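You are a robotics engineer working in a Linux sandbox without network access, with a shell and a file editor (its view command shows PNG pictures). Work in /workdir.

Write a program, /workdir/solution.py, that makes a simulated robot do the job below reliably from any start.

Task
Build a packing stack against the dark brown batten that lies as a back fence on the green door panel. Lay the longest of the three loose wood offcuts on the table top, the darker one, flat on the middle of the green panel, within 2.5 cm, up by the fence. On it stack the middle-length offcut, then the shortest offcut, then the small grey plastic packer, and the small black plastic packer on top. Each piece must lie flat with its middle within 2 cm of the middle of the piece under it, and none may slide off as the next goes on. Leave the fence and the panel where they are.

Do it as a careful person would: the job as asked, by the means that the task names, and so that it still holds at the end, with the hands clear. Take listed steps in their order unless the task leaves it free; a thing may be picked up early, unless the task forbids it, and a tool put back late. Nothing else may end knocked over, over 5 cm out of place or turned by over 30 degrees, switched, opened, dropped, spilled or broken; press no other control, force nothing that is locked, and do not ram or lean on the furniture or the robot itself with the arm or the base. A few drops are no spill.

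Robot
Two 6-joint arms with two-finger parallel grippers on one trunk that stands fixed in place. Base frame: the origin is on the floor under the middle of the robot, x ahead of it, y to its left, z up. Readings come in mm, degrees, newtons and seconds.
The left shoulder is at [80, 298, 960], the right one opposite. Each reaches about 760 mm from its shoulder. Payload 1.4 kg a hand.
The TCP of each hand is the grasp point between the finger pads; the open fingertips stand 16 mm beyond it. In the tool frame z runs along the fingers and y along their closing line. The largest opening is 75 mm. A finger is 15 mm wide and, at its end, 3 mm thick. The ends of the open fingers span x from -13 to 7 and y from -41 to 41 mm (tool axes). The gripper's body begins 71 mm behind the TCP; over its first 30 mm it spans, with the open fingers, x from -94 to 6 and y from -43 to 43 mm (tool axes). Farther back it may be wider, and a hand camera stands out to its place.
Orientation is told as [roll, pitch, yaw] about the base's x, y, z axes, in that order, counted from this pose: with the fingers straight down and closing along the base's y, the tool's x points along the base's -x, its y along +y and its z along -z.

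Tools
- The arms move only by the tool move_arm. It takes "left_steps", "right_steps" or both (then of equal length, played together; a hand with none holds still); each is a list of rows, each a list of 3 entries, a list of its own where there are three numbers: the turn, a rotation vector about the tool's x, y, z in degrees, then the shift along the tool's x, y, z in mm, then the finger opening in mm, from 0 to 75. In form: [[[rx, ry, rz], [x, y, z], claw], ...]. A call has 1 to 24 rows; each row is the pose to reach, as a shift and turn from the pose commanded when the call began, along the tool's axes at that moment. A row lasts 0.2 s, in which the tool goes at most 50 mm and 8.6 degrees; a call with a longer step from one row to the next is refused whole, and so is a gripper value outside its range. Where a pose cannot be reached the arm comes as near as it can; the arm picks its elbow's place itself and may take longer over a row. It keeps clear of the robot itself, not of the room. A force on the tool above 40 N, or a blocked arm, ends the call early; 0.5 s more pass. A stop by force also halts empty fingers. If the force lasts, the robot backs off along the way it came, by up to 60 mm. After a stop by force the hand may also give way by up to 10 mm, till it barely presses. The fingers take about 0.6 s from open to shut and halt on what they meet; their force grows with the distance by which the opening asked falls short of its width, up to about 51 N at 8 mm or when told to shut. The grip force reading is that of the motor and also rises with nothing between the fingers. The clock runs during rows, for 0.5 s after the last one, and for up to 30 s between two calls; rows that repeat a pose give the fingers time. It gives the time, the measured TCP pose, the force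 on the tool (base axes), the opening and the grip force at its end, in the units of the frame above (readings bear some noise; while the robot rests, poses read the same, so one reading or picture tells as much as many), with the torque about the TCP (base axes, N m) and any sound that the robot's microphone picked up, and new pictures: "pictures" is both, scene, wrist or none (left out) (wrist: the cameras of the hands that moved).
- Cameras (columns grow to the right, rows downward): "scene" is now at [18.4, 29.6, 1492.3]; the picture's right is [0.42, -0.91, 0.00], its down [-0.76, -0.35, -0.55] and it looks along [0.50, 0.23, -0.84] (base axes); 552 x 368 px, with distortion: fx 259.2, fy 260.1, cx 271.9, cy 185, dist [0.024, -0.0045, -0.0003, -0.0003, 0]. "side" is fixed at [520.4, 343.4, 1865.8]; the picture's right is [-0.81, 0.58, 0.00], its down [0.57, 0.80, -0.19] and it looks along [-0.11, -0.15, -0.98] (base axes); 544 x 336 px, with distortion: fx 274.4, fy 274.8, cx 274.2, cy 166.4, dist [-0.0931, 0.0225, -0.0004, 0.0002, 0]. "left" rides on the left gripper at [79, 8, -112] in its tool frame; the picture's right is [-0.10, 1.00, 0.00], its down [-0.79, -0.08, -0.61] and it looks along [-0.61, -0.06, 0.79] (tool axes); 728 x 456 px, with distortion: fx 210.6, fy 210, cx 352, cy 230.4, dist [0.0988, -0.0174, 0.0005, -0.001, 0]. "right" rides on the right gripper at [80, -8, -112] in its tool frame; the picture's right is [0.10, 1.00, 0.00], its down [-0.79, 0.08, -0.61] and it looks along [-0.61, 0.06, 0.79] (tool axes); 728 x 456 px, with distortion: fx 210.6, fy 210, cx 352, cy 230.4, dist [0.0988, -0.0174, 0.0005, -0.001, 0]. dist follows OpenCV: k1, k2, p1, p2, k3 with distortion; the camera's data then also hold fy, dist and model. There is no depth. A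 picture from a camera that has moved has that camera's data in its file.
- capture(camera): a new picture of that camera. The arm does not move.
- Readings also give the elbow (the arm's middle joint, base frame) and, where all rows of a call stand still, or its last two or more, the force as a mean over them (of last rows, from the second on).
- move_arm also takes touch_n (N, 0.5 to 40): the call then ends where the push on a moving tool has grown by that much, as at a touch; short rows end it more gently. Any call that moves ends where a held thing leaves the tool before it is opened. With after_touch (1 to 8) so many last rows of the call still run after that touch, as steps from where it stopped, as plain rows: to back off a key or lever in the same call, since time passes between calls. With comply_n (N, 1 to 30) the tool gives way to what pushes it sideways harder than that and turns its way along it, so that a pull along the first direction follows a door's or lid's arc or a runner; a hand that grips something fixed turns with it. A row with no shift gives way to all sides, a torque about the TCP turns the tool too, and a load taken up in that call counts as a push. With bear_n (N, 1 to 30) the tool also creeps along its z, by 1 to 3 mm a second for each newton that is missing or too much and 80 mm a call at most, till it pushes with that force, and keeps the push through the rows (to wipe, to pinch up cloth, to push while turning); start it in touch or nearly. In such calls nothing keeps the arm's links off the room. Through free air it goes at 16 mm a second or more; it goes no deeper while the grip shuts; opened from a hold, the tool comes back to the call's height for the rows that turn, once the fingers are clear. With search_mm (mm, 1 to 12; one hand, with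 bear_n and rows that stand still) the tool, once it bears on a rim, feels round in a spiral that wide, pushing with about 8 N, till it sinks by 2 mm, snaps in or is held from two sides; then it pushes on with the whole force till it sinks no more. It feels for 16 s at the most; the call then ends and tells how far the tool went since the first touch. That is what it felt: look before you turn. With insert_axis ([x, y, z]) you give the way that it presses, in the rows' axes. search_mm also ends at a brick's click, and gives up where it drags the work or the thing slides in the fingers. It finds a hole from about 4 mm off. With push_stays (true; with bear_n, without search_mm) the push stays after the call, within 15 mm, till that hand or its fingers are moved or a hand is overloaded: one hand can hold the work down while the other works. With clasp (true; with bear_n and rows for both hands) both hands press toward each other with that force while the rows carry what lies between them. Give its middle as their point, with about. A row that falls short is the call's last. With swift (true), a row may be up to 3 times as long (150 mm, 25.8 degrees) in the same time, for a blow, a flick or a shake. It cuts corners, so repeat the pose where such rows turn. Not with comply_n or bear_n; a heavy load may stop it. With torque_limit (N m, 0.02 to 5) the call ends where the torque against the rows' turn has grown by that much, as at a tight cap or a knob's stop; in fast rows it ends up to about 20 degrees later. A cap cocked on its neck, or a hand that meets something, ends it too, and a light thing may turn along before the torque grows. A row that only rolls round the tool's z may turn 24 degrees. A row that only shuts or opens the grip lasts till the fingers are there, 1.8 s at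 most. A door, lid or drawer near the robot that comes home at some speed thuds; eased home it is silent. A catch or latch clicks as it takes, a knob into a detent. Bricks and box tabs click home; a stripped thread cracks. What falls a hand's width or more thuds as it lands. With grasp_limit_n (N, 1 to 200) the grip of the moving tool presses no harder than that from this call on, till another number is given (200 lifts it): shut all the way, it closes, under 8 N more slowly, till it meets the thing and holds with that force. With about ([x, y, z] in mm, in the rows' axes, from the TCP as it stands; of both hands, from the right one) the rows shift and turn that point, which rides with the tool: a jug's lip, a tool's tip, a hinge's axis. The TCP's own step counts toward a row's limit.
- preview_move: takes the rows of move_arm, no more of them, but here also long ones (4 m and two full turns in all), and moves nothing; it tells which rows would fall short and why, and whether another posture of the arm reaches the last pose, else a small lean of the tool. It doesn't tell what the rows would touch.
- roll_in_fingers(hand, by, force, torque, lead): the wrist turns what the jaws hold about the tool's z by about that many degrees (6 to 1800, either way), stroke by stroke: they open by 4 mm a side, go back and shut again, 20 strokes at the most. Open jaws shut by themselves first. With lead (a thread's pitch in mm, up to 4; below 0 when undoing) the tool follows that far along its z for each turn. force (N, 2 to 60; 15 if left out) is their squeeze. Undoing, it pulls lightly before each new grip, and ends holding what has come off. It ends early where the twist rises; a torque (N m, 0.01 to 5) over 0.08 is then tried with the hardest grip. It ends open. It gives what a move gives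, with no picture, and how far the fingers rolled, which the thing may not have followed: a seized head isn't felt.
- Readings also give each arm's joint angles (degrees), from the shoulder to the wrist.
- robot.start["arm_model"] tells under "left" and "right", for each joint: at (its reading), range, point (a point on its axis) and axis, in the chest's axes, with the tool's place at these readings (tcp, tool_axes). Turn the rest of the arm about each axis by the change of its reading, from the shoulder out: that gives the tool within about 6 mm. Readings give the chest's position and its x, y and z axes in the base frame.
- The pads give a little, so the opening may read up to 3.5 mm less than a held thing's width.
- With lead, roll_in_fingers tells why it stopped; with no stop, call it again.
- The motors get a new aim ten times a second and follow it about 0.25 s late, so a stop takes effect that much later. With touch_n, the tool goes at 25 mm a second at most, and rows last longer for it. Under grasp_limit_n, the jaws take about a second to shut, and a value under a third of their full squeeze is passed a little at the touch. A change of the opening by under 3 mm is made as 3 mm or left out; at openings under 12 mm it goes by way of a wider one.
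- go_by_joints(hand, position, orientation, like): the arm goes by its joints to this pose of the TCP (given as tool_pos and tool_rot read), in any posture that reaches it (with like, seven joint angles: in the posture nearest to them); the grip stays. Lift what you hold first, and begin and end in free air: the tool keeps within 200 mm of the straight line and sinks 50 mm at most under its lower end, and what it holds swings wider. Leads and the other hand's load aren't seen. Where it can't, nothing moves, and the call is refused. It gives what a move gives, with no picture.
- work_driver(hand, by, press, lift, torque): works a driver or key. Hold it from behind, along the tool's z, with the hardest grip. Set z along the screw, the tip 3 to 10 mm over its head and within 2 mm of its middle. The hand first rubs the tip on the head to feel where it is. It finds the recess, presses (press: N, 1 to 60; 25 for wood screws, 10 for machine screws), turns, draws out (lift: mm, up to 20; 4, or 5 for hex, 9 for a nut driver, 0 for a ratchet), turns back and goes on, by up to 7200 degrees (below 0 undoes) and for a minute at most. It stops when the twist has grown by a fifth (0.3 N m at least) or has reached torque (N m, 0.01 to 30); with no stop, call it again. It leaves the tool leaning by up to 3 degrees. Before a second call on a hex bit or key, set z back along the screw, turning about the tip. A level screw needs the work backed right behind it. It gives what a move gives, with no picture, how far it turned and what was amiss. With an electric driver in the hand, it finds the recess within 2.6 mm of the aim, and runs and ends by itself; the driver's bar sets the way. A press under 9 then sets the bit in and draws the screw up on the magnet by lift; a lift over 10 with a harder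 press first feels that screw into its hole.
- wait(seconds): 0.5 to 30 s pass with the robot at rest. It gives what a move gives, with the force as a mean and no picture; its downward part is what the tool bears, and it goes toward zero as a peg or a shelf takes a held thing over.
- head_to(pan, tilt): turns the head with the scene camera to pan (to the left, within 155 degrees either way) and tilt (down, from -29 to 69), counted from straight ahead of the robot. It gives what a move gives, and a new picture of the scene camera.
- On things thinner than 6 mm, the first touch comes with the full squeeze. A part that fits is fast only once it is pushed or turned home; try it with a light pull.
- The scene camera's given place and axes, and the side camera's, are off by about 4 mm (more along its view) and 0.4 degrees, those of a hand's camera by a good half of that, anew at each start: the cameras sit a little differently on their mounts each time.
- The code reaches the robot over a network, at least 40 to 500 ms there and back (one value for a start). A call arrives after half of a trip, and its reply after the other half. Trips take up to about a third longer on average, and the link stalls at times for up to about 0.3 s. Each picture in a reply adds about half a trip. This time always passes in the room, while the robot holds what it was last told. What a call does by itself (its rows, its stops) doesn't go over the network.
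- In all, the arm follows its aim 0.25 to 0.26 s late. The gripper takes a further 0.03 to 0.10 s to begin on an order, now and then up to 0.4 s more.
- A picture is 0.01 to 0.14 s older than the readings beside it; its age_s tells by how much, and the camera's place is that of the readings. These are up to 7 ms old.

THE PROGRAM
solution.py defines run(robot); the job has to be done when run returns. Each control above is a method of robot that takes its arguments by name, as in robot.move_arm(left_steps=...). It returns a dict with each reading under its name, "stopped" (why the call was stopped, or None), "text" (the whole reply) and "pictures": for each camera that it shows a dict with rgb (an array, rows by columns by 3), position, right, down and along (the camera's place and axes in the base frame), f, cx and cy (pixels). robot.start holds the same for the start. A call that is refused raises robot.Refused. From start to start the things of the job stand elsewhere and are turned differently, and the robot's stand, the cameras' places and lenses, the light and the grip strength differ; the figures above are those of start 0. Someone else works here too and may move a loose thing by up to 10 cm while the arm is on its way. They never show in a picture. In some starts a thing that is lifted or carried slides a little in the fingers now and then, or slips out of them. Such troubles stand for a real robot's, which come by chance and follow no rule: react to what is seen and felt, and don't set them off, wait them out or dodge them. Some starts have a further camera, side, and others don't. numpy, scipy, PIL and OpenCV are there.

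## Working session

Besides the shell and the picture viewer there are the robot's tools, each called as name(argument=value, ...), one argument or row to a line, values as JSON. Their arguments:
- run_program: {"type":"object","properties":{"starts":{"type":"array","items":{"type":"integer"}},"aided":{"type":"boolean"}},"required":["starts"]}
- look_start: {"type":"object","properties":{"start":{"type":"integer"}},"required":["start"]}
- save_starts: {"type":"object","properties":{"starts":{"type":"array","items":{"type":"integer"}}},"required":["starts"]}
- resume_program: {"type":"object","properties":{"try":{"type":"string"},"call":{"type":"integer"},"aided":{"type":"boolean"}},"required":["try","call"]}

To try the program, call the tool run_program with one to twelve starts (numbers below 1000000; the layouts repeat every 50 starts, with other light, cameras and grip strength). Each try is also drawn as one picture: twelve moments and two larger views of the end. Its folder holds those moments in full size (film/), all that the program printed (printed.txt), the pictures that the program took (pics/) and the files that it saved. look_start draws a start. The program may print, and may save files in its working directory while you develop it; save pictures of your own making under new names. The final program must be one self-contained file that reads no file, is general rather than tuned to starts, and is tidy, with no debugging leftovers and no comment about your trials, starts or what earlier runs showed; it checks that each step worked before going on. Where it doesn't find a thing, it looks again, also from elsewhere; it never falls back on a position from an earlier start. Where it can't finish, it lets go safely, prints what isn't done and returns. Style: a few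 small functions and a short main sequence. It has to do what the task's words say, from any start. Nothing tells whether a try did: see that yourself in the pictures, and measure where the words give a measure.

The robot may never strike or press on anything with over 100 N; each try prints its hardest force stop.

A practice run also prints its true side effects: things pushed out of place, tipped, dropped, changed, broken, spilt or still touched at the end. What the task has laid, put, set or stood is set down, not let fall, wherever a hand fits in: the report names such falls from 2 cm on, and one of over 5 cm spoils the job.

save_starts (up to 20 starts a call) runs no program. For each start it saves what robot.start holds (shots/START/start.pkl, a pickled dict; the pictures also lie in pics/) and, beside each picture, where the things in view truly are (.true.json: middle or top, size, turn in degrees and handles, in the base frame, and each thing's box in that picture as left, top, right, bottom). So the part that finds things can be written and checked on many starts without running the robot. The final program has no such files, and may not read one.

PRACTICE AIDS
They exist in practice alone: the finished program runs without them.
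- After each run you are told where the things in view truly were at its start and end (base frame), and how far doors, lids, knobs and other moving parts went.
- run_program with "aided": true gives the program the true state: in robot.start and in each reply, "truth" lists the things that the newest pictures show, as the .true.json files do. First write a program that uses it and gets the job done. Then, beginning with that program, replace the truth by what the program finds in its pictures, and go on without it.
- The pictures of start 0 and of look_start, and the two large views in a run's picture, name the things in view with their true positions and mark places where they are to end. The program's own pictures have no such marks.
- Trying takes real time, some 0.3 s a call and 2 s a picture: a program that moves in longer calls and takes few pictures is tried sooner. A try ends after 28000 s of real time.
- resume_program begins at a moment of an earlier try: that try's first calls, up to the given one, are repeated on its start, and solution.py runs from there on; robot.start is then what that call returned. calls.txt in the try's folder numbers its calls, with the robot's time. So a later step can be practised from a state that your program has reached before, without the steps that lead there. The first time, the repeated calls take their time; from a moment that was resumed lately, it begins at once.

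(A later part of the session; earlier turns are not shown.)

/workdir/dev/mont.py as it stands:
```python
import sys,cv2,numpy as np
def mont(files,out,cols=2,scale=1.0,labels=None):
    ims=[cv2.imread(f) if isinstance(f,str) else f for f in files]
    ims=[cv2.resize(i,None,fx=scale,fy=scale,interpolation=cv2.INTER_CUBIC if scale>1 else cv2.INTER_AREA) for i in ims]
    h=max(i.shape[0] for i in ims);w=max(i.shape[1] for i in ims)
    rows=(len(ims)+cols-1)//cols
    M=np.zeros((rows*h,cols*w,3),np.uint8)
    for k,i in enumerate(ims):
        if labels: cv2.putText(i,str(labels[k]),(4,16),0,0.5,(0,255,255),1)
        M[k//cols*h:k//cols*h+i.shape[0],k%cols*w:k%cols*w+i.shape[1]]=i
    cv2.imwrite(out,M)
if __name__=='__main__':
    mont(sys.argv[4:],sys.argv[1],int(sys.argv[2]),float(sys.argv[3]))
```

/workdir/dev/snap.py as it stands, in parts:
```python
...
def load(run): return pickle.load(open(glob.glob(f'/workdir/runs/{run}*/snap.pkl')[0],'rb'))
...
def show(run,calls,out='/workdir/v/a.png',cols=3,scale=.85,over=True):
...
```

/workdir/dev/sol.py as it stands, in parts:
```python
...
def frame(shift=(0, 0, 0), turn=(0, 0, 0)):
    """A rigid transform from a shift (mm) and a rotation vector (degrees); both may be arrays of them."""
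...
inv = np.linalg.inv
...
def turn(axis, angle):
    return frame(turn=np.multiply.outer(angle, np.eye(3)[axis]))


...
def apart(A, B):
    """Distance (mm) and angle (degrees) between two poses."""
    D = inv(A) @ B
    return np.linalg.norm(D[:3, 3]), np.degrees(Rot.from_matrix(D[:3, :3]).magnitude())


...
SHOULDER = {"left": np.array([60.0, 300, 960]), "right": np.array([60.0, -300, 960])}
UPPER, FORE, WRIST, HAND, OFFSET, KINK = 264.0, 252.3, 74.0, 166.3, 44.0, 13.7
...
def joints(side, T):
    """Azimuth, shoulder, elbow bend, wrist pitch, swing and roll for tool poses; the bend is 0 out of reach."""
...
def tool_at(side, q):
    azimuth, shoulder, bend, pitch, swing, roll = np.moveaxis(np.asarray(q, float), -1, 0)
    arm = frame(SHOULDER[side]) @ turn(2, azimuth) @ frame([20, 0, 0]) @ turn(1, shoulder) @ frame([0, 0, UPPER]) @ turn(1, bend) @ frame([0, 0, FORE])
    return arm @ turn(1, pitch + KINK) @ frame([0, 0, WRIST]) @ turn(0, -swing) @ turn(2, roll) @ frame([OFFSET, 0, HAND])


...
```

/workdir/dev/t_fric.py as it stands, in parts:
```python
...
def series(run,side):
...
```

```bash
cd /workdir/dev; export OMP_NUM_THREADS=1 OPENBLAS_NUM_THREADS=1; python3 snap.py 012_start20 | cut -c1-160; grep -vE "settle|look |aim|  far" ../runs/012_start20/notes.txt | cut -c1-130 | sed -n 9,62p; tail -1 ../runs/012_start20/notes.txt
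```

```text
9  oak[455,305,809,-90,0] sma[473,-49,808,109,0] ply[530,236,809,-90,0] pin[364,-331,809,-90,0] pac[686,-257,805,-90,0] pac[780,-256,805,-90,0] old[415,-69,833,
16  san[499,-510,815,-160,0]
31  oak[455,305,810,-90,0]
33  oak[452,305,836,-90,0]
36  oak[475,-27,839,110,6]
42  oak[468,-49,837,109,0]
50  oak[468,-48,825,109,0]
56  ply[604,195,809,-91,0]
78  ply[623,192,809,-96,0]
82  ply[634,189,809,-97,0]
116  ply[535,239,809,-97,0]
133  ply[532,239,810,-96,0]
135  ply[529,239,833,-96,0]
138  ply[480,-31,878,110,7]
142  ply[469,-53,859,109,3]
154  ply[471,-54,844,109,0]
170  pin[364,-331,810,-90,0]
172  pin[364,-331,838,-90,0]
176  pin[488,-55,894,109,6]
179  pin[467,-52,876,109,2]
185  pin[467,-52,863,109,0]
200  pac[543,-257,805,-92,0]
215  pac[540,-256,805,-92,0]
217  pac[540,-257,834,-92,0]
219  pac[468,-58,908,-71,0]
221  pac[466,-54,894,-71,0]
229  pac[466,-52,878,-71,0]
241  pac[593,-260,805,-91,0] old[400,-72,833,103,0]
244  pac[595,-260,805,-91,0]
250  pac[596,-259,805,-91,0]
262  pac[593,-259,806,-91,1]
264  pac[596,-259,840,-91,1]
266  pac[464,-59,922,-72,1]
268  pac[465,-55,907,-72,3]
279  pin[468,-52,863,109,0] pac[467,-52,878,-71,0] pac[463,-51,888,-71,0]
[19 54] shades [0.6, 0.65, 0.34, 0.58, 0.75]
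[19 54] panel [478.7 -44.4 808. ] 109.67 bench [ 341.6 -612. ] [991.6 638. ]
[19 54] moves long offcut [(1.7, 'left', False), (inf, 'right', False)]
[22 91] spot long offcut [ 0.6 -0.2  0. ] 90.25 [1.2, 0.04, 0.06]
[24 94] spot long offcut [-0.1 -0.   0. ] 90.30 [1.19, 0.03, 0.02, 0.05]
[27 99] spot long offcut [-3.9  0.1  0. ] 86.69 [1.14, 0.05]
[28 102] grasp at [ 0.1 -0.3 -0.4] 0.14
[30 105] width 41.20
[31 105] load [-2.9 -0.   0.2] -0.52 0.77 1.09
[33 108] load [-2.3  0.  -1.1] -1.23 0.78 1.15
[33 108] destination [475.  -45.7 825.5] -70.33 True
[36 117] load [-1.9  0.  -4.7] -0.39 0.24 1.08
[42 125] load [-0.9  0.  -4.9] -0.27 0.28 0.76
[46 131] release at [-0.8  0.7  2.8] 0.09 True
[50 136] spot long offcut [-0.  -0.2  0. ] -70.47 [1.06]
[50 136] MISFIT long offcut 0.97 0.00 [474.1 -45.3 825.5]
[50 136] moves middle offcut [(0.9, 'left', False), (inf, 'right', False)]
[53 146] spot middle offcut [ 0.5 -8.7  0. ] 90.41 [1.01, 0.6, 0.05, 0.04]
[56 152] spot middle offcut [ 38.3 -14.5   0. ] 103.19 [0.36, 0.42, 0.5, 0.08]
[56 152] TROUBLE the middle offcut is not where it was
[75 206] find_all grey packer [ 695.2 -253.6  805. ] 90.82 1.89
[75 206] find_all black packer [ 790.8 -252.8  805. ] 90.53 1.74
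[75 206] find_all short offcut [ 371.  -330.9  809.5] 90.12 1.75
[75 206] find_all block [ 500.9 -511.3  815. ] 12.86 0.94
[75 206] find_all middle offcut [609.1 202.2 809.5] 90.14 1.15
[75 206] shades [0.77, 0.29, 0.45, 0.21, 0.55]
[75 206] panel [478.6 -45.  808. ] 109.69 bench [ 341.6 -612. ] [991.6 638. ]
[75 206] moves middle offcut [(5.5, 'left', False), (inf, 'right', False)]
[78 244] spot middle offcut [ 6.6 -3.2  0. ] 93.48 [0.63, 0.2, 0.1, 0.08]
[82 251] spot middle offcut [25.4  4.2  0. ] 84.84 [0.57, 0.58, 0.21, 0.13]
[82 251] TROUBLE the middle offcut is not where it was
[102 306] find_all grey packer [ 695.1 -253.3  805. ] 90.56 1.88
[102 306] find_all black packer [ 790.7 -252.8  805. ] 90.46 1.79
[102 306] find_all short offcut [ 371.  -330.8  809.5] 90.05 1.72
[102 306] find_all block [ 499.3 -511.7  815. ] 13.86 0.87
[102 306] find_all middle offcut [639.6 195.5 809.5] 83.41 1.27
[102 306] shades [0.71, 0.24, 0.55, 0.17, 0.59]
[102 306] panel [478.7 -45.  808. ] 109.73 bench [ 341.6 -612. ] [991.6 638. ]
[102 306] moves middle offcut [(inf, 'left', False), (inf, 'right', False), (7.2, 'left', True), (inf, 'right', True)]
[105 343] spot middle offcut [1.1 1.6 0. ] 83.74 [1.38, 0.18, 0.07, 0.13]
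[109 349] spot middle offcut [ 0. -0.  0.] 83.38 [1.4, 0.1, 0.07, 0.06]
[111 354] pressed [ 10.7  -2.8 -21.3] way [-87.7  48.4   0. ]
[113 359] pulled [-87.1  48.3 -21.3]
[116 363] spot middle offcut [-13.3   1.1   0. ] 83.51 [0.83, 1.15, 0.21, 0.32]
[116 363] moves middle offcut [(1.5, 'left', False), (inf, 'right', False)]
[120 377] spot middle offcut [-0.  -2.9  0. ] 82.66 [1.21, 0.32, 0.07, 0.15]
[122 382] spot middle offcut [-3.   0.4  0. ] 85.56 [0.87, 0.15, 0.03]
[126 388] spot middle offcut [ 2.7 -0.2  0. ] 83.39 [1.0, 0.04, 0.1, 0.03]
[130 395] grasp at [ 0.4 -1.7 -0.4] 0.31
[132 397] width 41.60
[133 397] load [-2.4 -0.   3.5] 1.01 0.30 0.80
[135 400] load [-20.4   0.    1.6] 4.63 0.33 0.52
[135 400] destination [474.1 -45.3 844.5] -70.47 True
[138 410] load [ 4.6  0.  -2.1] -0.29 0.27 0.65
[282 675] real time 1298.70
```

```bash
cd /workdir/dev; export OMP_NUM_THREADS=1 OPENBLAS_NUM_THREADS=1; N=../runs/012_start20/notes.txt; grep -E "^\[(33|36|37|38|39|40|41|42|75|78|79|80|81|82) " $N | grep -v find_all | cut -c1-140;  python3 -c "
from snap import *
show('012_start20',[27,36,56,78],cols=2,scale=.9,over=True)"
```

```text
[33 108] look left 0.79 [456.2 307.5 845.6] [-0.1 -0.4 -0.4] [ 0.7  4.  -0.5] 4.93
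[33 108] load [-2.3  0.  -1.1] -1.23 0.78 1.15
[33 108] destination [475.  -45.7 825.5] -70.33 True
[33 108] aim 1.23 [472.5 -40.5 836.9] 46.00
[36 117] look left 0.54 [471.8 -37.1 860.3] [ 7.9 17.7 -5.6] [ 8.6 13.8 -6.3] 4.81
[36 117] load [-1.9  0.  -4.7] -0.39 0.24 1.08
[36 117] aim 1.00 [473.  -40.3 835.8] 46.00
[36 117] settle [ 6.7 20.9  0.9] 5.86 lead [ 0.7 -3.4 14.5]
[37 120] settle [-0.5  1.8  3.8] 0.45 lead [ 0.5 -4.9 10.9]
[38 121] settle [-1.9  1.  -3.6] 0.57 lead [-0.7 -3.2 -0.9]
[39 122] settle [ 0.1 -0.5 -1.7] 0.18 lead [-0.2 -2.8  3.7]
[40 123] settle [-0.8  0.4 -1.9] 0.38 lead [ 0.5 -2.2  8.1]
[42 125] look left 0.75 [472.7 -40.3 852.1] [ 0.7 -0.2  0.1] [ 9.8 12.8 -7.1] 4.76
[42 125] load [-0.9  0.  -4.9] -0.27 0.28 0.76
[42 125] aim 1.00 [473.  -40.3 835.8] 46.00
[42 125] settle [ 0.4 -0.2 10.4] 0.39 lead [ 0.9 -2.1  9.1]
[75 206] shades [0.77, 0.29, 0.45, 0.21, 0.55]
[75 206] panel [478.6 -45.  808. ] 109.69 bench [ 341.6 -612. ] [991.6 638. ]
[75 206] moves middle offcut [(5.5, 'left', False), (inf, 'right', False)]
[75 206] aim 4.43 [607.3 207.1 823.3] 70.00
[78 244] look left 0.57 [569.9 216.6 824.1] [-2.3 11.1 -2.1] [ 4.8  9.8 -2.2] 3.71
[78 244]   far [-44.9 101.6] 0.54 0.60 0.67
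[78 244]   far [-68.8  68.5] 136.73 0.46 0.78
[78 244]   far [-74.7 102.5] 162.30 0.36 0.79
[78 244] spot middle offcut [ 6.6 -3.2  0. ] 93.48 [0.63, 0.2, 0.1, 0.08]
[78 244] aim 3.89 [613.7 203.8 823.3] 70.00
[78 244] settle [-46.   23.8 -42.3] 15.57 lead [-8.7 -2.5  3.7]
[79 248] settle [-4.7  1.1 -5.2] 1.25 lead [ 2.4 -1.5  7.8]
[80 250] settle [ 2.3 -0.7  2. ] 0.74 lead [ 2.8 -1.3 10.2]
[81 251] settle [ 1.4  0.1 -0.3] 0.36 lead [-0.1 -0.9  1.7]
[82 251] look left 0.62 [615.3 203.5 863.5] [ 1.  -0.4 -2.6] [ 5.8  9.5 -3.8] 4.06
[82 251]   far [25.4  4.2] 84.84 0.75 0.23
[82 251]   far [97.6 65.4] 175.00 0.53 0.61
[82 251]   far [-20.7  75.5] 176.17 0.48 0.72
[82 251] spot middle offcut [25.4  4.2  0. ] 84.84 [0.57, 0.58, 0.21, 0.13]
[82 251] TROUBLE the middle offcut is not where it was
```

View /workdir/v/a.png

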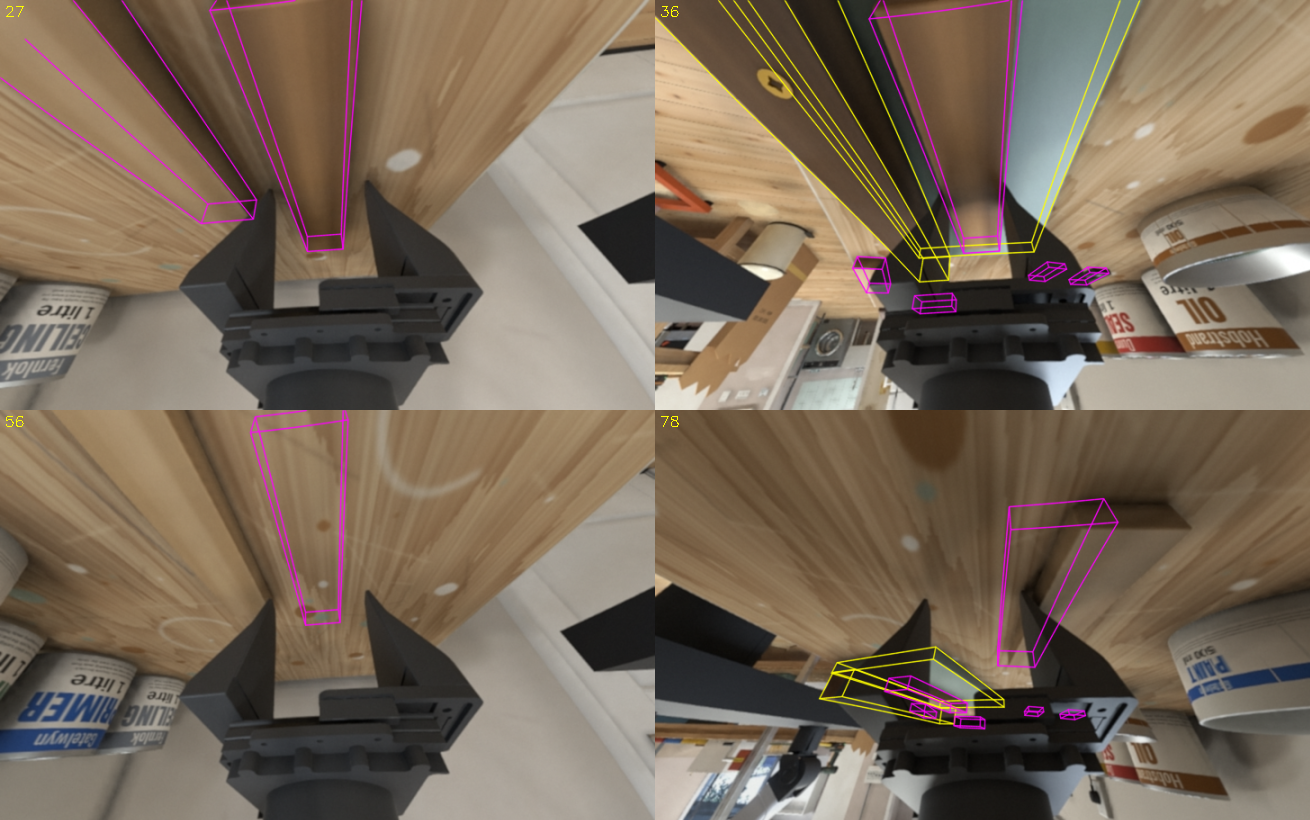

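```bash
cd /workdir/dev; export OMP_NUM_THREADS=1 OPENBLAS_NUM_THREADS=1; cat > t_err.py <<'E'
from snap import *
def B(side,T): return turn(2,joints(side,T)[5])@frame([OFFSET,0,HAND])
def vec(D): return np.r_[D[:3,3],Rot.from_matrix(D[:3,:3]).as_rotvec(degrees=True)]
for run in ['012_start3','012_start8','012_start19','012_start20']:
    S=load(run)
    for side in SHOULDER:
        L=[s for s in S if s['side']==side]; E={k:[] for k in 'tjul'}; dq=[]
        for a,b in zip(L,L[1:]):
            dq.append(joints(side,b['pose'])-joints(side,b['reading']))
            if apart(a['reading'],b['reading'])[0]<80: continue
            P={'t':b['reading']@inv(a['reading'])@a['pose'],
               'j':tool_at(side,joints(side,b['reading'])+joints(side,a['pose'])-joints(side,a['reading']))}
            Ba,Bb=B(side,a['reading']),B(side,b['reading'])
            P['u']=b['reading']@inv(Bb)@Ba@inv(a['reading'])@a['pose']@inv(Ba)@Bb
            P['l']=b['reading']
            for k in P: E[k].append([*apart(P[k],b['pose']),(b['pose']-P[k])[2,3]])
        if len(E['t'])>3: print(run[4:],side,len(E['t']),' '.join('%s %s|%s'%(k,np.mean(np.abs(E[k]),0),np.max(np.abs(E[k]),0)) for k in E),'\n    dq',np.mean(dq,0),np.std(dq,0))
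E
python3 t_err.py
```

```text
start3 left 8 t [4.  2.7 0.7]|[8.6 4.2 1.8] j [7.1 0.6 5.7]|[9.5 1.  8.6] u [4.7 0.6 1.2]|[9.9 0.9 3.2] l [4.1 3.6 2.4]|[6.7 3.9 3.8] 
    dq [-0.8 -2.7  3.7 -3.8  2.1 -1.1] [0.4 0.5 0.9 0.8 0.4 0.4]
start3 right 7 t [7.5 1.3 2.4]|[15.1  3.   5.6] j [7.3 1.  4. ]|[11.9  2.2 10.7] u [7.3 0.8 3.8]|[13.4  1.6  8.7] l [8.  2.7 2.1]|[10.2  3.   5.4] 
    dq [-0.9  2.7 -4.4  2.5  1.1 -3.3] [0.2 0.8 1.6 1.5 0.4 0.2]
start8 left 5 t [9.1 0.5 1.5]|[12.8  1.   2.3] j [11.1  0.5  2.6]|[29.8  0.8 10.4] u [5.6 0.5 2.2]|[9.3 0.8 3.2] l [6.1 1.6 0.9]|[7.4 1.7 1.4] 
    dq [-0.1  1.9 -3.5  1.5 -0.3 -1.6] [0.4 1.9 3.7 1.9 0.3 0.3]
start8 right 8 t [5.9 0.7 1.4]|[13.2  1.3  2.6] j [8.8 1.1 2.3]|[13.5  1.7  4.8] u [6.1 1.1 0.9]|[10.   1.7  1.8] l [9.5 0.8 2. ]|[12.5  1.2  3.9] 
    dq [-0.9  1.3 -2.5  0.6  0.1 -0.9] [0.5 1.  2.1 1.  0.7 0.5]
start19 left 11 t [10.5  2.4  2.6]|[15.2  3.7  4.1] j [25.5  0.9 19.6]|[61.8  1.2 55.7] u [11.1  1.2  7. ]|[17.6  1.8 11.3] l [13.6  2.2  1. ]|[14.8  2.6  1.6] 
    dq [  1.4   7.9 -14.    8.3   0.    2.6] [ 0.9  5.4 11.3  6.4  0.3  0.6]
start19 right 7 t [2.8 0.2 0.2]|[3.1 0.2 0.4] j [8.3 0.2 7.7]|[12.   0.3 11.6] u [2.9 0.2 0.2]|[3.3 0.3 0.3] l [7.8 1.2 0.7]|[9.  1.3 0.9] 
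    dq [ 0.4  2.8 -3.6  1.7  0.4  0. ] [0.2 0.8 1.9 1.2 0.1 0.1]
start20 left 12 t [10.8  2.7  3.2]|[21.4  5.2  7.5] j [10.9  0.8  6.6]|[35.7  2.  33.2] u [6.5 1.  2.2]|[13.8  2.5  6.8] l [9.8 4.7 2.5]|[17.4  5.1  6.3] 
    dq [ 0.6  4.5 -7.8  5.8  0.9  4.3] [0.3 2.  4.2 2.2 0.4 0.3]
start20 right 13 t [7.3 1.  2.4]|[15.9  4.3 11. ] j [10.3  0.4  4.2]|[30.2  0.9 10.8] u [6.2 0.5 2.1]|[16.   1.2 10.6] l [8.3 1.9 2.9]|[14.6  2.5  5.1] 
    dq [ 0.6  4.6 -8.7  5.2 -1.9  0.5] [0.3 2.6 5.4 2.8 0.2 0.3]
```

```bash
cd /workdir/dev; export OMP_NUM_THREADS=1 OPENBLAS_NUM_THREADS=1; cat > t_err.py <<'E'
from snap import *
def B(side,T): return turn(2,joints(side,T)[5])@frame([OFFSET,0,HAND])
def diff(A,Bm): return np.r_[(A-Bm)[:3,3],Rot.from_matrix(A[:3,:3]@Bm[:3,:3].T).as_rotvec(degrees=True)]
def basis(side,T):
    q=joints(side,T); J=[diff(tool_at(side,q+0.1*e),tool_at(side,q))*10 for e in np.eye(6)]
    return np.c_[np.transpose(J),np.eye(6)[:,:3]]
SP=np.array([1,1,1,2,2,2,6,6,2.]); W=np.array([1,1,1,3,3,3.])/2
for run in ['012_start3','012_start8','012_start19','012_start20']:
    S=load(run)
    for side in SHOULDER:
        L=[s for s in S if s['side']==side]; E={k:[] for k in 'uvab'}
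        for i,(a,b) in enumerate(zip(L,L[1:])):
            if apart(a['reading'],b['reading'])[0]<80: continue
            Ba,Bb=B(side,a['reading']),B(side,b['reading']); P={}
            P['u']=b['reading']@inv(Bb)@Ba@inv(a['reading'])@a['pose']@inv(Ba)@Bb
            R=Ba@inv(a['reading'])@a['pose']@inv(Ba); R[:3,3]=0
            P['v']=frame((a['pose']-a['reading']@inv(Ba)@R@Ba)[:3,3])@b['reading']@inv(Bb)@R@Bb
            for k in 'uv': E[k].append(diff(b['pose'],P[k]))
            A=np.vstack([basis(side,s['reading'])*W[:,None] for s in L[:i+1]]+[np.diag(1/SP)]); y=np.r_[np.concatenate([diff(s['pose'],s['reading'])*W for s in L[:i+1]]),np.zeros(9)]
            x=np.linalg.lstsq(A,y,rcond=None)[0]
            E['a'].append(diff(b['pose'],b['reading'])-basis(side,b['reading'])@x)
            E['b'].append(E['a'][-1]-(diff(a['pose'],a['reading'])-basis(side,a['reading'])@x))
        f=lambda e: np.c_[np.linalg.norm(np.array(e)[:,:3],axis=1),np.linalg.norm(np.array(e)[:,3:],axis=1),abs(np.array(e)[:,2])]
        if len(E['u'])>3: print(run[4:],side,len(E['u']),' '.join('%s %s|%s'%(k,f(E[k]).mean(0),f(E[k]).max(0)) for k in E))
E
python3 t_err.py
```

```text
start3 left 8 u [4.7 0.6 1.2]|[9.9 0.9 3.2] v [1.6 0.6 0.7]|[2.8 0.9 1.8] a [2.3 0.5 1.5]|[3.9 0.7 3.5] b [2.4 0.6 1.9]|[4.1 0.9 3.1]
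start3 right 7 u [7.3 0.8 3.8]|[13.4  1.6  8.7] v [3.6 0.8 1.6]|[7.2 1.6 4.1] a [2.6 0.6 1.1]|[5.1 0.9 4.6] b [2.9 0.7 1.3]|[4.1 1.4 3.2]
start8 left 5 u [5.6 0.5 2.2]|[9.3 0.8 3.2] v [3.2 0.5 1.4]|[5.4 0.8 1.9] a [3.  0.4 1.3]|[5.2 0.8 2.2] b [3.3 0.5 1.6]|[5.9 0.9 2.4]
start8 right 8 u [6.1 1.1 0.9]|[10.   1.7  1.8] v [3.7 1.1 1.5]|[6.8 1.7 2.6] a [2.8 0.7 1.2]|[5.  1.1 3.6] b [3.1 1.1 1.2]|[4.9 1.8 3.1]
start19 left 11 u [11.1  1.2  7. ]|[17.6  1.8 11.3] v [5.4 1.2 0.9]|[8.7 1.8 3.2] a [3.6 0.4 1.7]|[8.2 0.7 5.6] b [4.9 0.4 1.9]|[8.7 0.5 5.5]
start19 right 7 u [2.9 0.2 0.2]|[3.3 0.3 0.3] v [2.6 0.2 0.1]|[2.9 0.3 0.3] a [1.4 0.2 0.7]|[3.5 0.5 2.1] b [2.1 0.2 0.9]|[3.  0.3 1.8]
start20 left 12 u [6.5 1.  2.2]|[13.8  2.5  6.8] v [4.6 1.  2.5]|[7.5 2.5 5.6] a [3.7 0.6 1.8]|[7.6 1.4 5.6] b [4.2 0.7 1.9]|[6.8 1.6 4.8]
start20 right 13 u [6.2 0.5 2.1]|[16.   1.2 10.6] v [4.6 0.5 0.9]|[7.  1.2 2.3] a [2.8 0.3 1. ]|[7.3 0.6 2.3] b [2.8 0.4 0.9]|[7.3 0.8 2.3]
```

```bash
cd /workdir/dev; export OMP_NUM_THREADS=1 OPENBLAS_NUM_THREADS=1; grep -vE "find_all|shades|panel" ../runs/012_start19/notes.txt | cut -c1-130 | sed -n 7,22p; echo; python3 snap.py 012_start3 | cut -c1-160 | tail -n +3; grep -E "spot|load|release|MISF|grasp" ../runs/012_start3/notes.txt | cut -c1-110
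```

```text
[19 54] moves long offcut [(32.3, 'left', False), (inf, 'right', False), (36.1, 'left', True), (41.4, 'right', True)]
[19 54] aim 0.48 [564.5 276.6 818.3] 70.00
[22 91] look left 0.68 [567.6 276.7 891.3] [ 2.8 14.4 -3.7] [12.7  7.5 -1.3] 1.63
[22 91]   far [-36.1  39.3] 90.61 0.43 0.93
[22 91]   far [-13.3  34.7] 79.78 0.29 0.79
[22 91]   far [10.2 35.8] 95.54 0.27 0.29
[22 91] spot long offcut [-0.6  0.6  0. ] 89.49 [0.57, 0.03, 0.06, 0.19]
[22 91] TROUBLE the long offcut is not where it was
[32 114] look left 0.69 [ 301.   265.  1072.4] [13.4  0.3 -3. ] [ 5.8 12.9 -1.6] 2.37
[32 114] look left 0.72 [ 482.8  264.7 1049.4] [ 1.5 -3.   1. ] [ 7.3  9.9 -0.5] 2.57
[39 134] look right 0.58 [ 301.5 -263.  1072.2] [-1.4 -2.  -0.2] [ 5.7  2.8 -0.7] 1.04
[39 134] look right 0.72 [ 467.4 -265.4 1051.2] [1.5 2.7 0.2] [ 7.2  5.5 -0.6] 1.25
[42 147] moves long offcut [(33.0, 'left', False), (inf, 'right', False), (36.5, 'left', True), (41.8, 'right', True)]
[42 147] aim 0.35 [561.9 276.4 818.3] 70.00
[45 184] look left 0.57 [562.5 276.2 892.4] [ 2.5 14.  -4.1] [12.3  7.1 -1.5] 1.75
[45 184]   far [-34.9  34.7] 90.49 0.45 0.82

22  oak[383,396,810,-90,0]
31  oak[375,431,809,-90,0]
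55  oak[376,431,810,-90,0]
57  oak[373,429,837,-90,0]
60  oak[466,60,868,-177,5]
64  oak[464,67,846,-179,3]
72  oak[463,66,825,-178,0]
84  ply[462,320,810,-90,0]
86  ply[460,320,835,-90,0]
89  ply[467,64,887,-177,4]
93  ply[460,65,860,-178,1]
100  ply[461,66,844,-178,0]
115  pin[426,-319,810,-90,0]
117  pin[423,-319,837,-90,0]
120  pin[463,48,897,2,0]
122  pin[462,66,883,2,1]
130  pin[462,66,863,2,0]
143  pac[501,-188,805,-90,0]
145  pac[500,-188,832,-90,0]
148  pac[455,34,884,-180,11]
149  pin[462,67,863,2,0]
153  pin[453,58,863,2,0] pac[450,-12,821,-138,180]
[20 81] spot long offcut [ 0.3 -3.3  0. ] 90.37 [1.23, 0.42, 0.08]
[22 84] spot long offcut [-12.4  57.2   0. ] 90.13 [0.5, 0.59, 0.36]
[41 164] spot long offcut [-0.2 -3.6  0. ] 90.18 [1.06, 0.44, 0.25]
[45 169] spot long offcut [-0. -0.  0.] 90.38 [1.12, 0.17, 0.09]
[48 173] spot long offcut [-0.5 -0.   0. ] 90.43 [0.96, 0.06]
[52 178] grasp at [-0.2 -0.4 -0.2] 0.10
[55 180] load [21.  -0.  -0.5] 1.33 0.81 0.59
[57 182] load [-10.9   0.   -0.6] 0.95 0.81 0.85
[60 190] load [-6.9 -0.  -1.3] 0.61 0.75 0.78
[64 194] load [-7.1  0.  -0.5] -0.09 0.81 0.83
[68 199] release at [-0.7  0.4 -1.8] 0.23 False
[72 204] spot long offcut [-1.2 -2.   0. ] 2.46 [1.28]
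[72 204] MISFIT long offcut 2.58 0.00 [465.6  65.9 825.5]
[74 209] spot middle offcut [1.1 0.2 0. ] 90.77 [1.05, 0.41, 0.23]
[77 213] spot middle offcut [0.1 0.  0. ] 90.69 [1.26, 0.13, 0.04]
[80 217] spot middle offcut [0.2 0.  0. ] 90.32 [1.16, 0.04, 0.01]
[81 219] grasp at [-0.4 -0.8 -0.6] 0.25
[84 222] load [-13.    0.    1.2] -2.23 0.74 0.82
[86 224] load [-13.    0.    1.2] -2.54 0.54 0.82
[89 232] load [-13.   0.   2.] -2.29 0.71 0.85
[93 237] load [-12.9   0.   -1.2] -1.59 0.77 0.84
[96 241] release at [-0.6  0.6 -1. ] 0.07 False
[100 245] spot middle offcut [0.5 0.1 0. ] 2.74 [1.5]
[100 245] MISFIT middle offcut 0.76 0.00 [465.5  66.6 844.5]
[106 261] spot short offcut [ 0.7 -0.2  0. ] 90.69 [2.05, 0.51, 0.04]
[108 264] spot short offcut [-0.4 -0.   0. ] 90.48 [1.82, 0.05, 0.76]
[111 268] spot short offcut [0.1 0.  0. ] 90.53 [1.62, 0.1, 0.19, 0.06]
[112 270] grasp at [-0.1  0.2 -1.5] 0.34
[115 272] load [-1.4  0.  -0.5] 0.85 1.26 1.42
[117 274] load [-0.7 -0.   2.6] 2.90 0.69 0.83
[120 282] load [-1.1  0.  -0.6] 0.72 0.77 0.90
[122 284] load [-1.4  0.  -0.6] 0.95 0.69 0.83
[126 290] release at [ 0.7  1.  -0.2] 0.66 False
[130 294] spot short offcut [ 0.  -1.3  0. ] -177.54 [1.1]
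[130 294] MISFIT short offcut 0.84 0.00 [466.3  66.4 863.5]
[133 304] spot grey packer [ 0.2 -0.2  0. ] 90.59 [1.6, 0.11]
[135 306] spot grey packer [-0. -0.  0.] 90.63 [1.62]
[138 310] spot grey packer [0.3 0.  0. ] 90.34 [1.35, 0.06]
[140 313] grasp at [-0.2 -0.2  1.2] 0.15
[143 315] load [-0.2  0.  -1. ] -0.93 0.96 1.20
[145 318] load [-0.6  0.  -0.5] -0.11 1.20 1.34
[148 326] load [-0.2  0.  -0.8] -0.63 1.01 1.22
[149 326] load [-0.2 -0.  -0.8] -0.61 0.97 1.14
[149 326] release at [ -3.1 -29.1   6. ] 11.71 True
[153 333] spot grey packer [ -2.8 -20.8   0. ] 3.56 [0.64]
[153 333] MISFIT grey packer 52.89 0.00 [459.1  14.  878. ]
[158 347] spot grey packer [6.3 2.9 0. ] 1.98 [0.49]
```

```bash
cd /workdir/dev; export OMP_NUM_THREADS=1 OPENBLAS_NUM_THREADS=1; grep -E "^\[(145|146|147|148|149) " ../runs/012_start3/notes.txt | cut -c1-130; python3 -c "
from snap import *
import shutil
show('012_start3',[22,86,148],out='/workdir/v/b.png',cols=3,scale=.65,over=False)
show('012_start19',[22,45,10],out='/workdir/v/c.png',cols=3,scale=.65,over=False)
cv2.imwrite('/workdir/v/a.png',np.vstack([cv2.imread('/workdir/v/b.png'),cv2.imread('/workdir/v/c.png')]))"; python3 - <<'E'
from t_fric import *
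for s in series('012_start3','right'):
    if 145<s[0]<150: print(s[0],s[1],s[2],s[5])
E
```

```text
[145 318] look right 0.79 [ 507.8 -194.9  845.2] [-0.4  1.  -0.5] [ 9.1 -2.4 -0.8] 2.57
[145 318] load [-0.6  0.  -0.5] -0.11 1.20 1.34
[145 318] destination [466.3  66.4 878. ] 2.46 True
[145 318] aim 0.03 [459.7  66.1 890.9] 52.00
[148 326] look right 0.74 [447.7  35.  900.2] [ 9.   2.  -3.3] [ 6.7 -7.2 -2.7] 2.65
[148 326] load [-0.2  0.  -0.8] -0.63 1.01 1.22
[148 326] aim 0.00 [459.7  66.1 890.9] 52.00
[148 326] settle [ -3.  -29.1 -12. ] 11.75 lead [-17.4   0.4 -35.4]
[149 326] look right 0.76 [456.7  37.1 896.9] [-0.1 -0.1 -0. ] [ 6.6 -7.3 -2.7] 2.64
[149 326] load [-0.2 -0.  -0.8] -0.61 0.97 1.14
[149 326] aim 0.00 [459.7  66.1 890.9] 52.00
[149 326] settle [ -3.1 -29.1   0. ] 11.71 lead [-17.4   0.3 -35.4]
[149 326] settle [ -3.1 -29.1   8. ] 11.71 lead [-17.4   0.3 -35.4]
[149 326] release at [ -3.1 -29.1   6. ] 11.71 True
146 [37.3 56.8 19.6 73.5 -9.3 11.1] [37.  56.2 19.7 73.4 -8.9 10.8] [480.2  -5.6 927. ]
147 [ 46.4  66.6  14.   79.1 -21.   42.1] [ 45.9  61.9  15.7  76.3 -23.9  41.8] [449.9  44.2 899.2]
```

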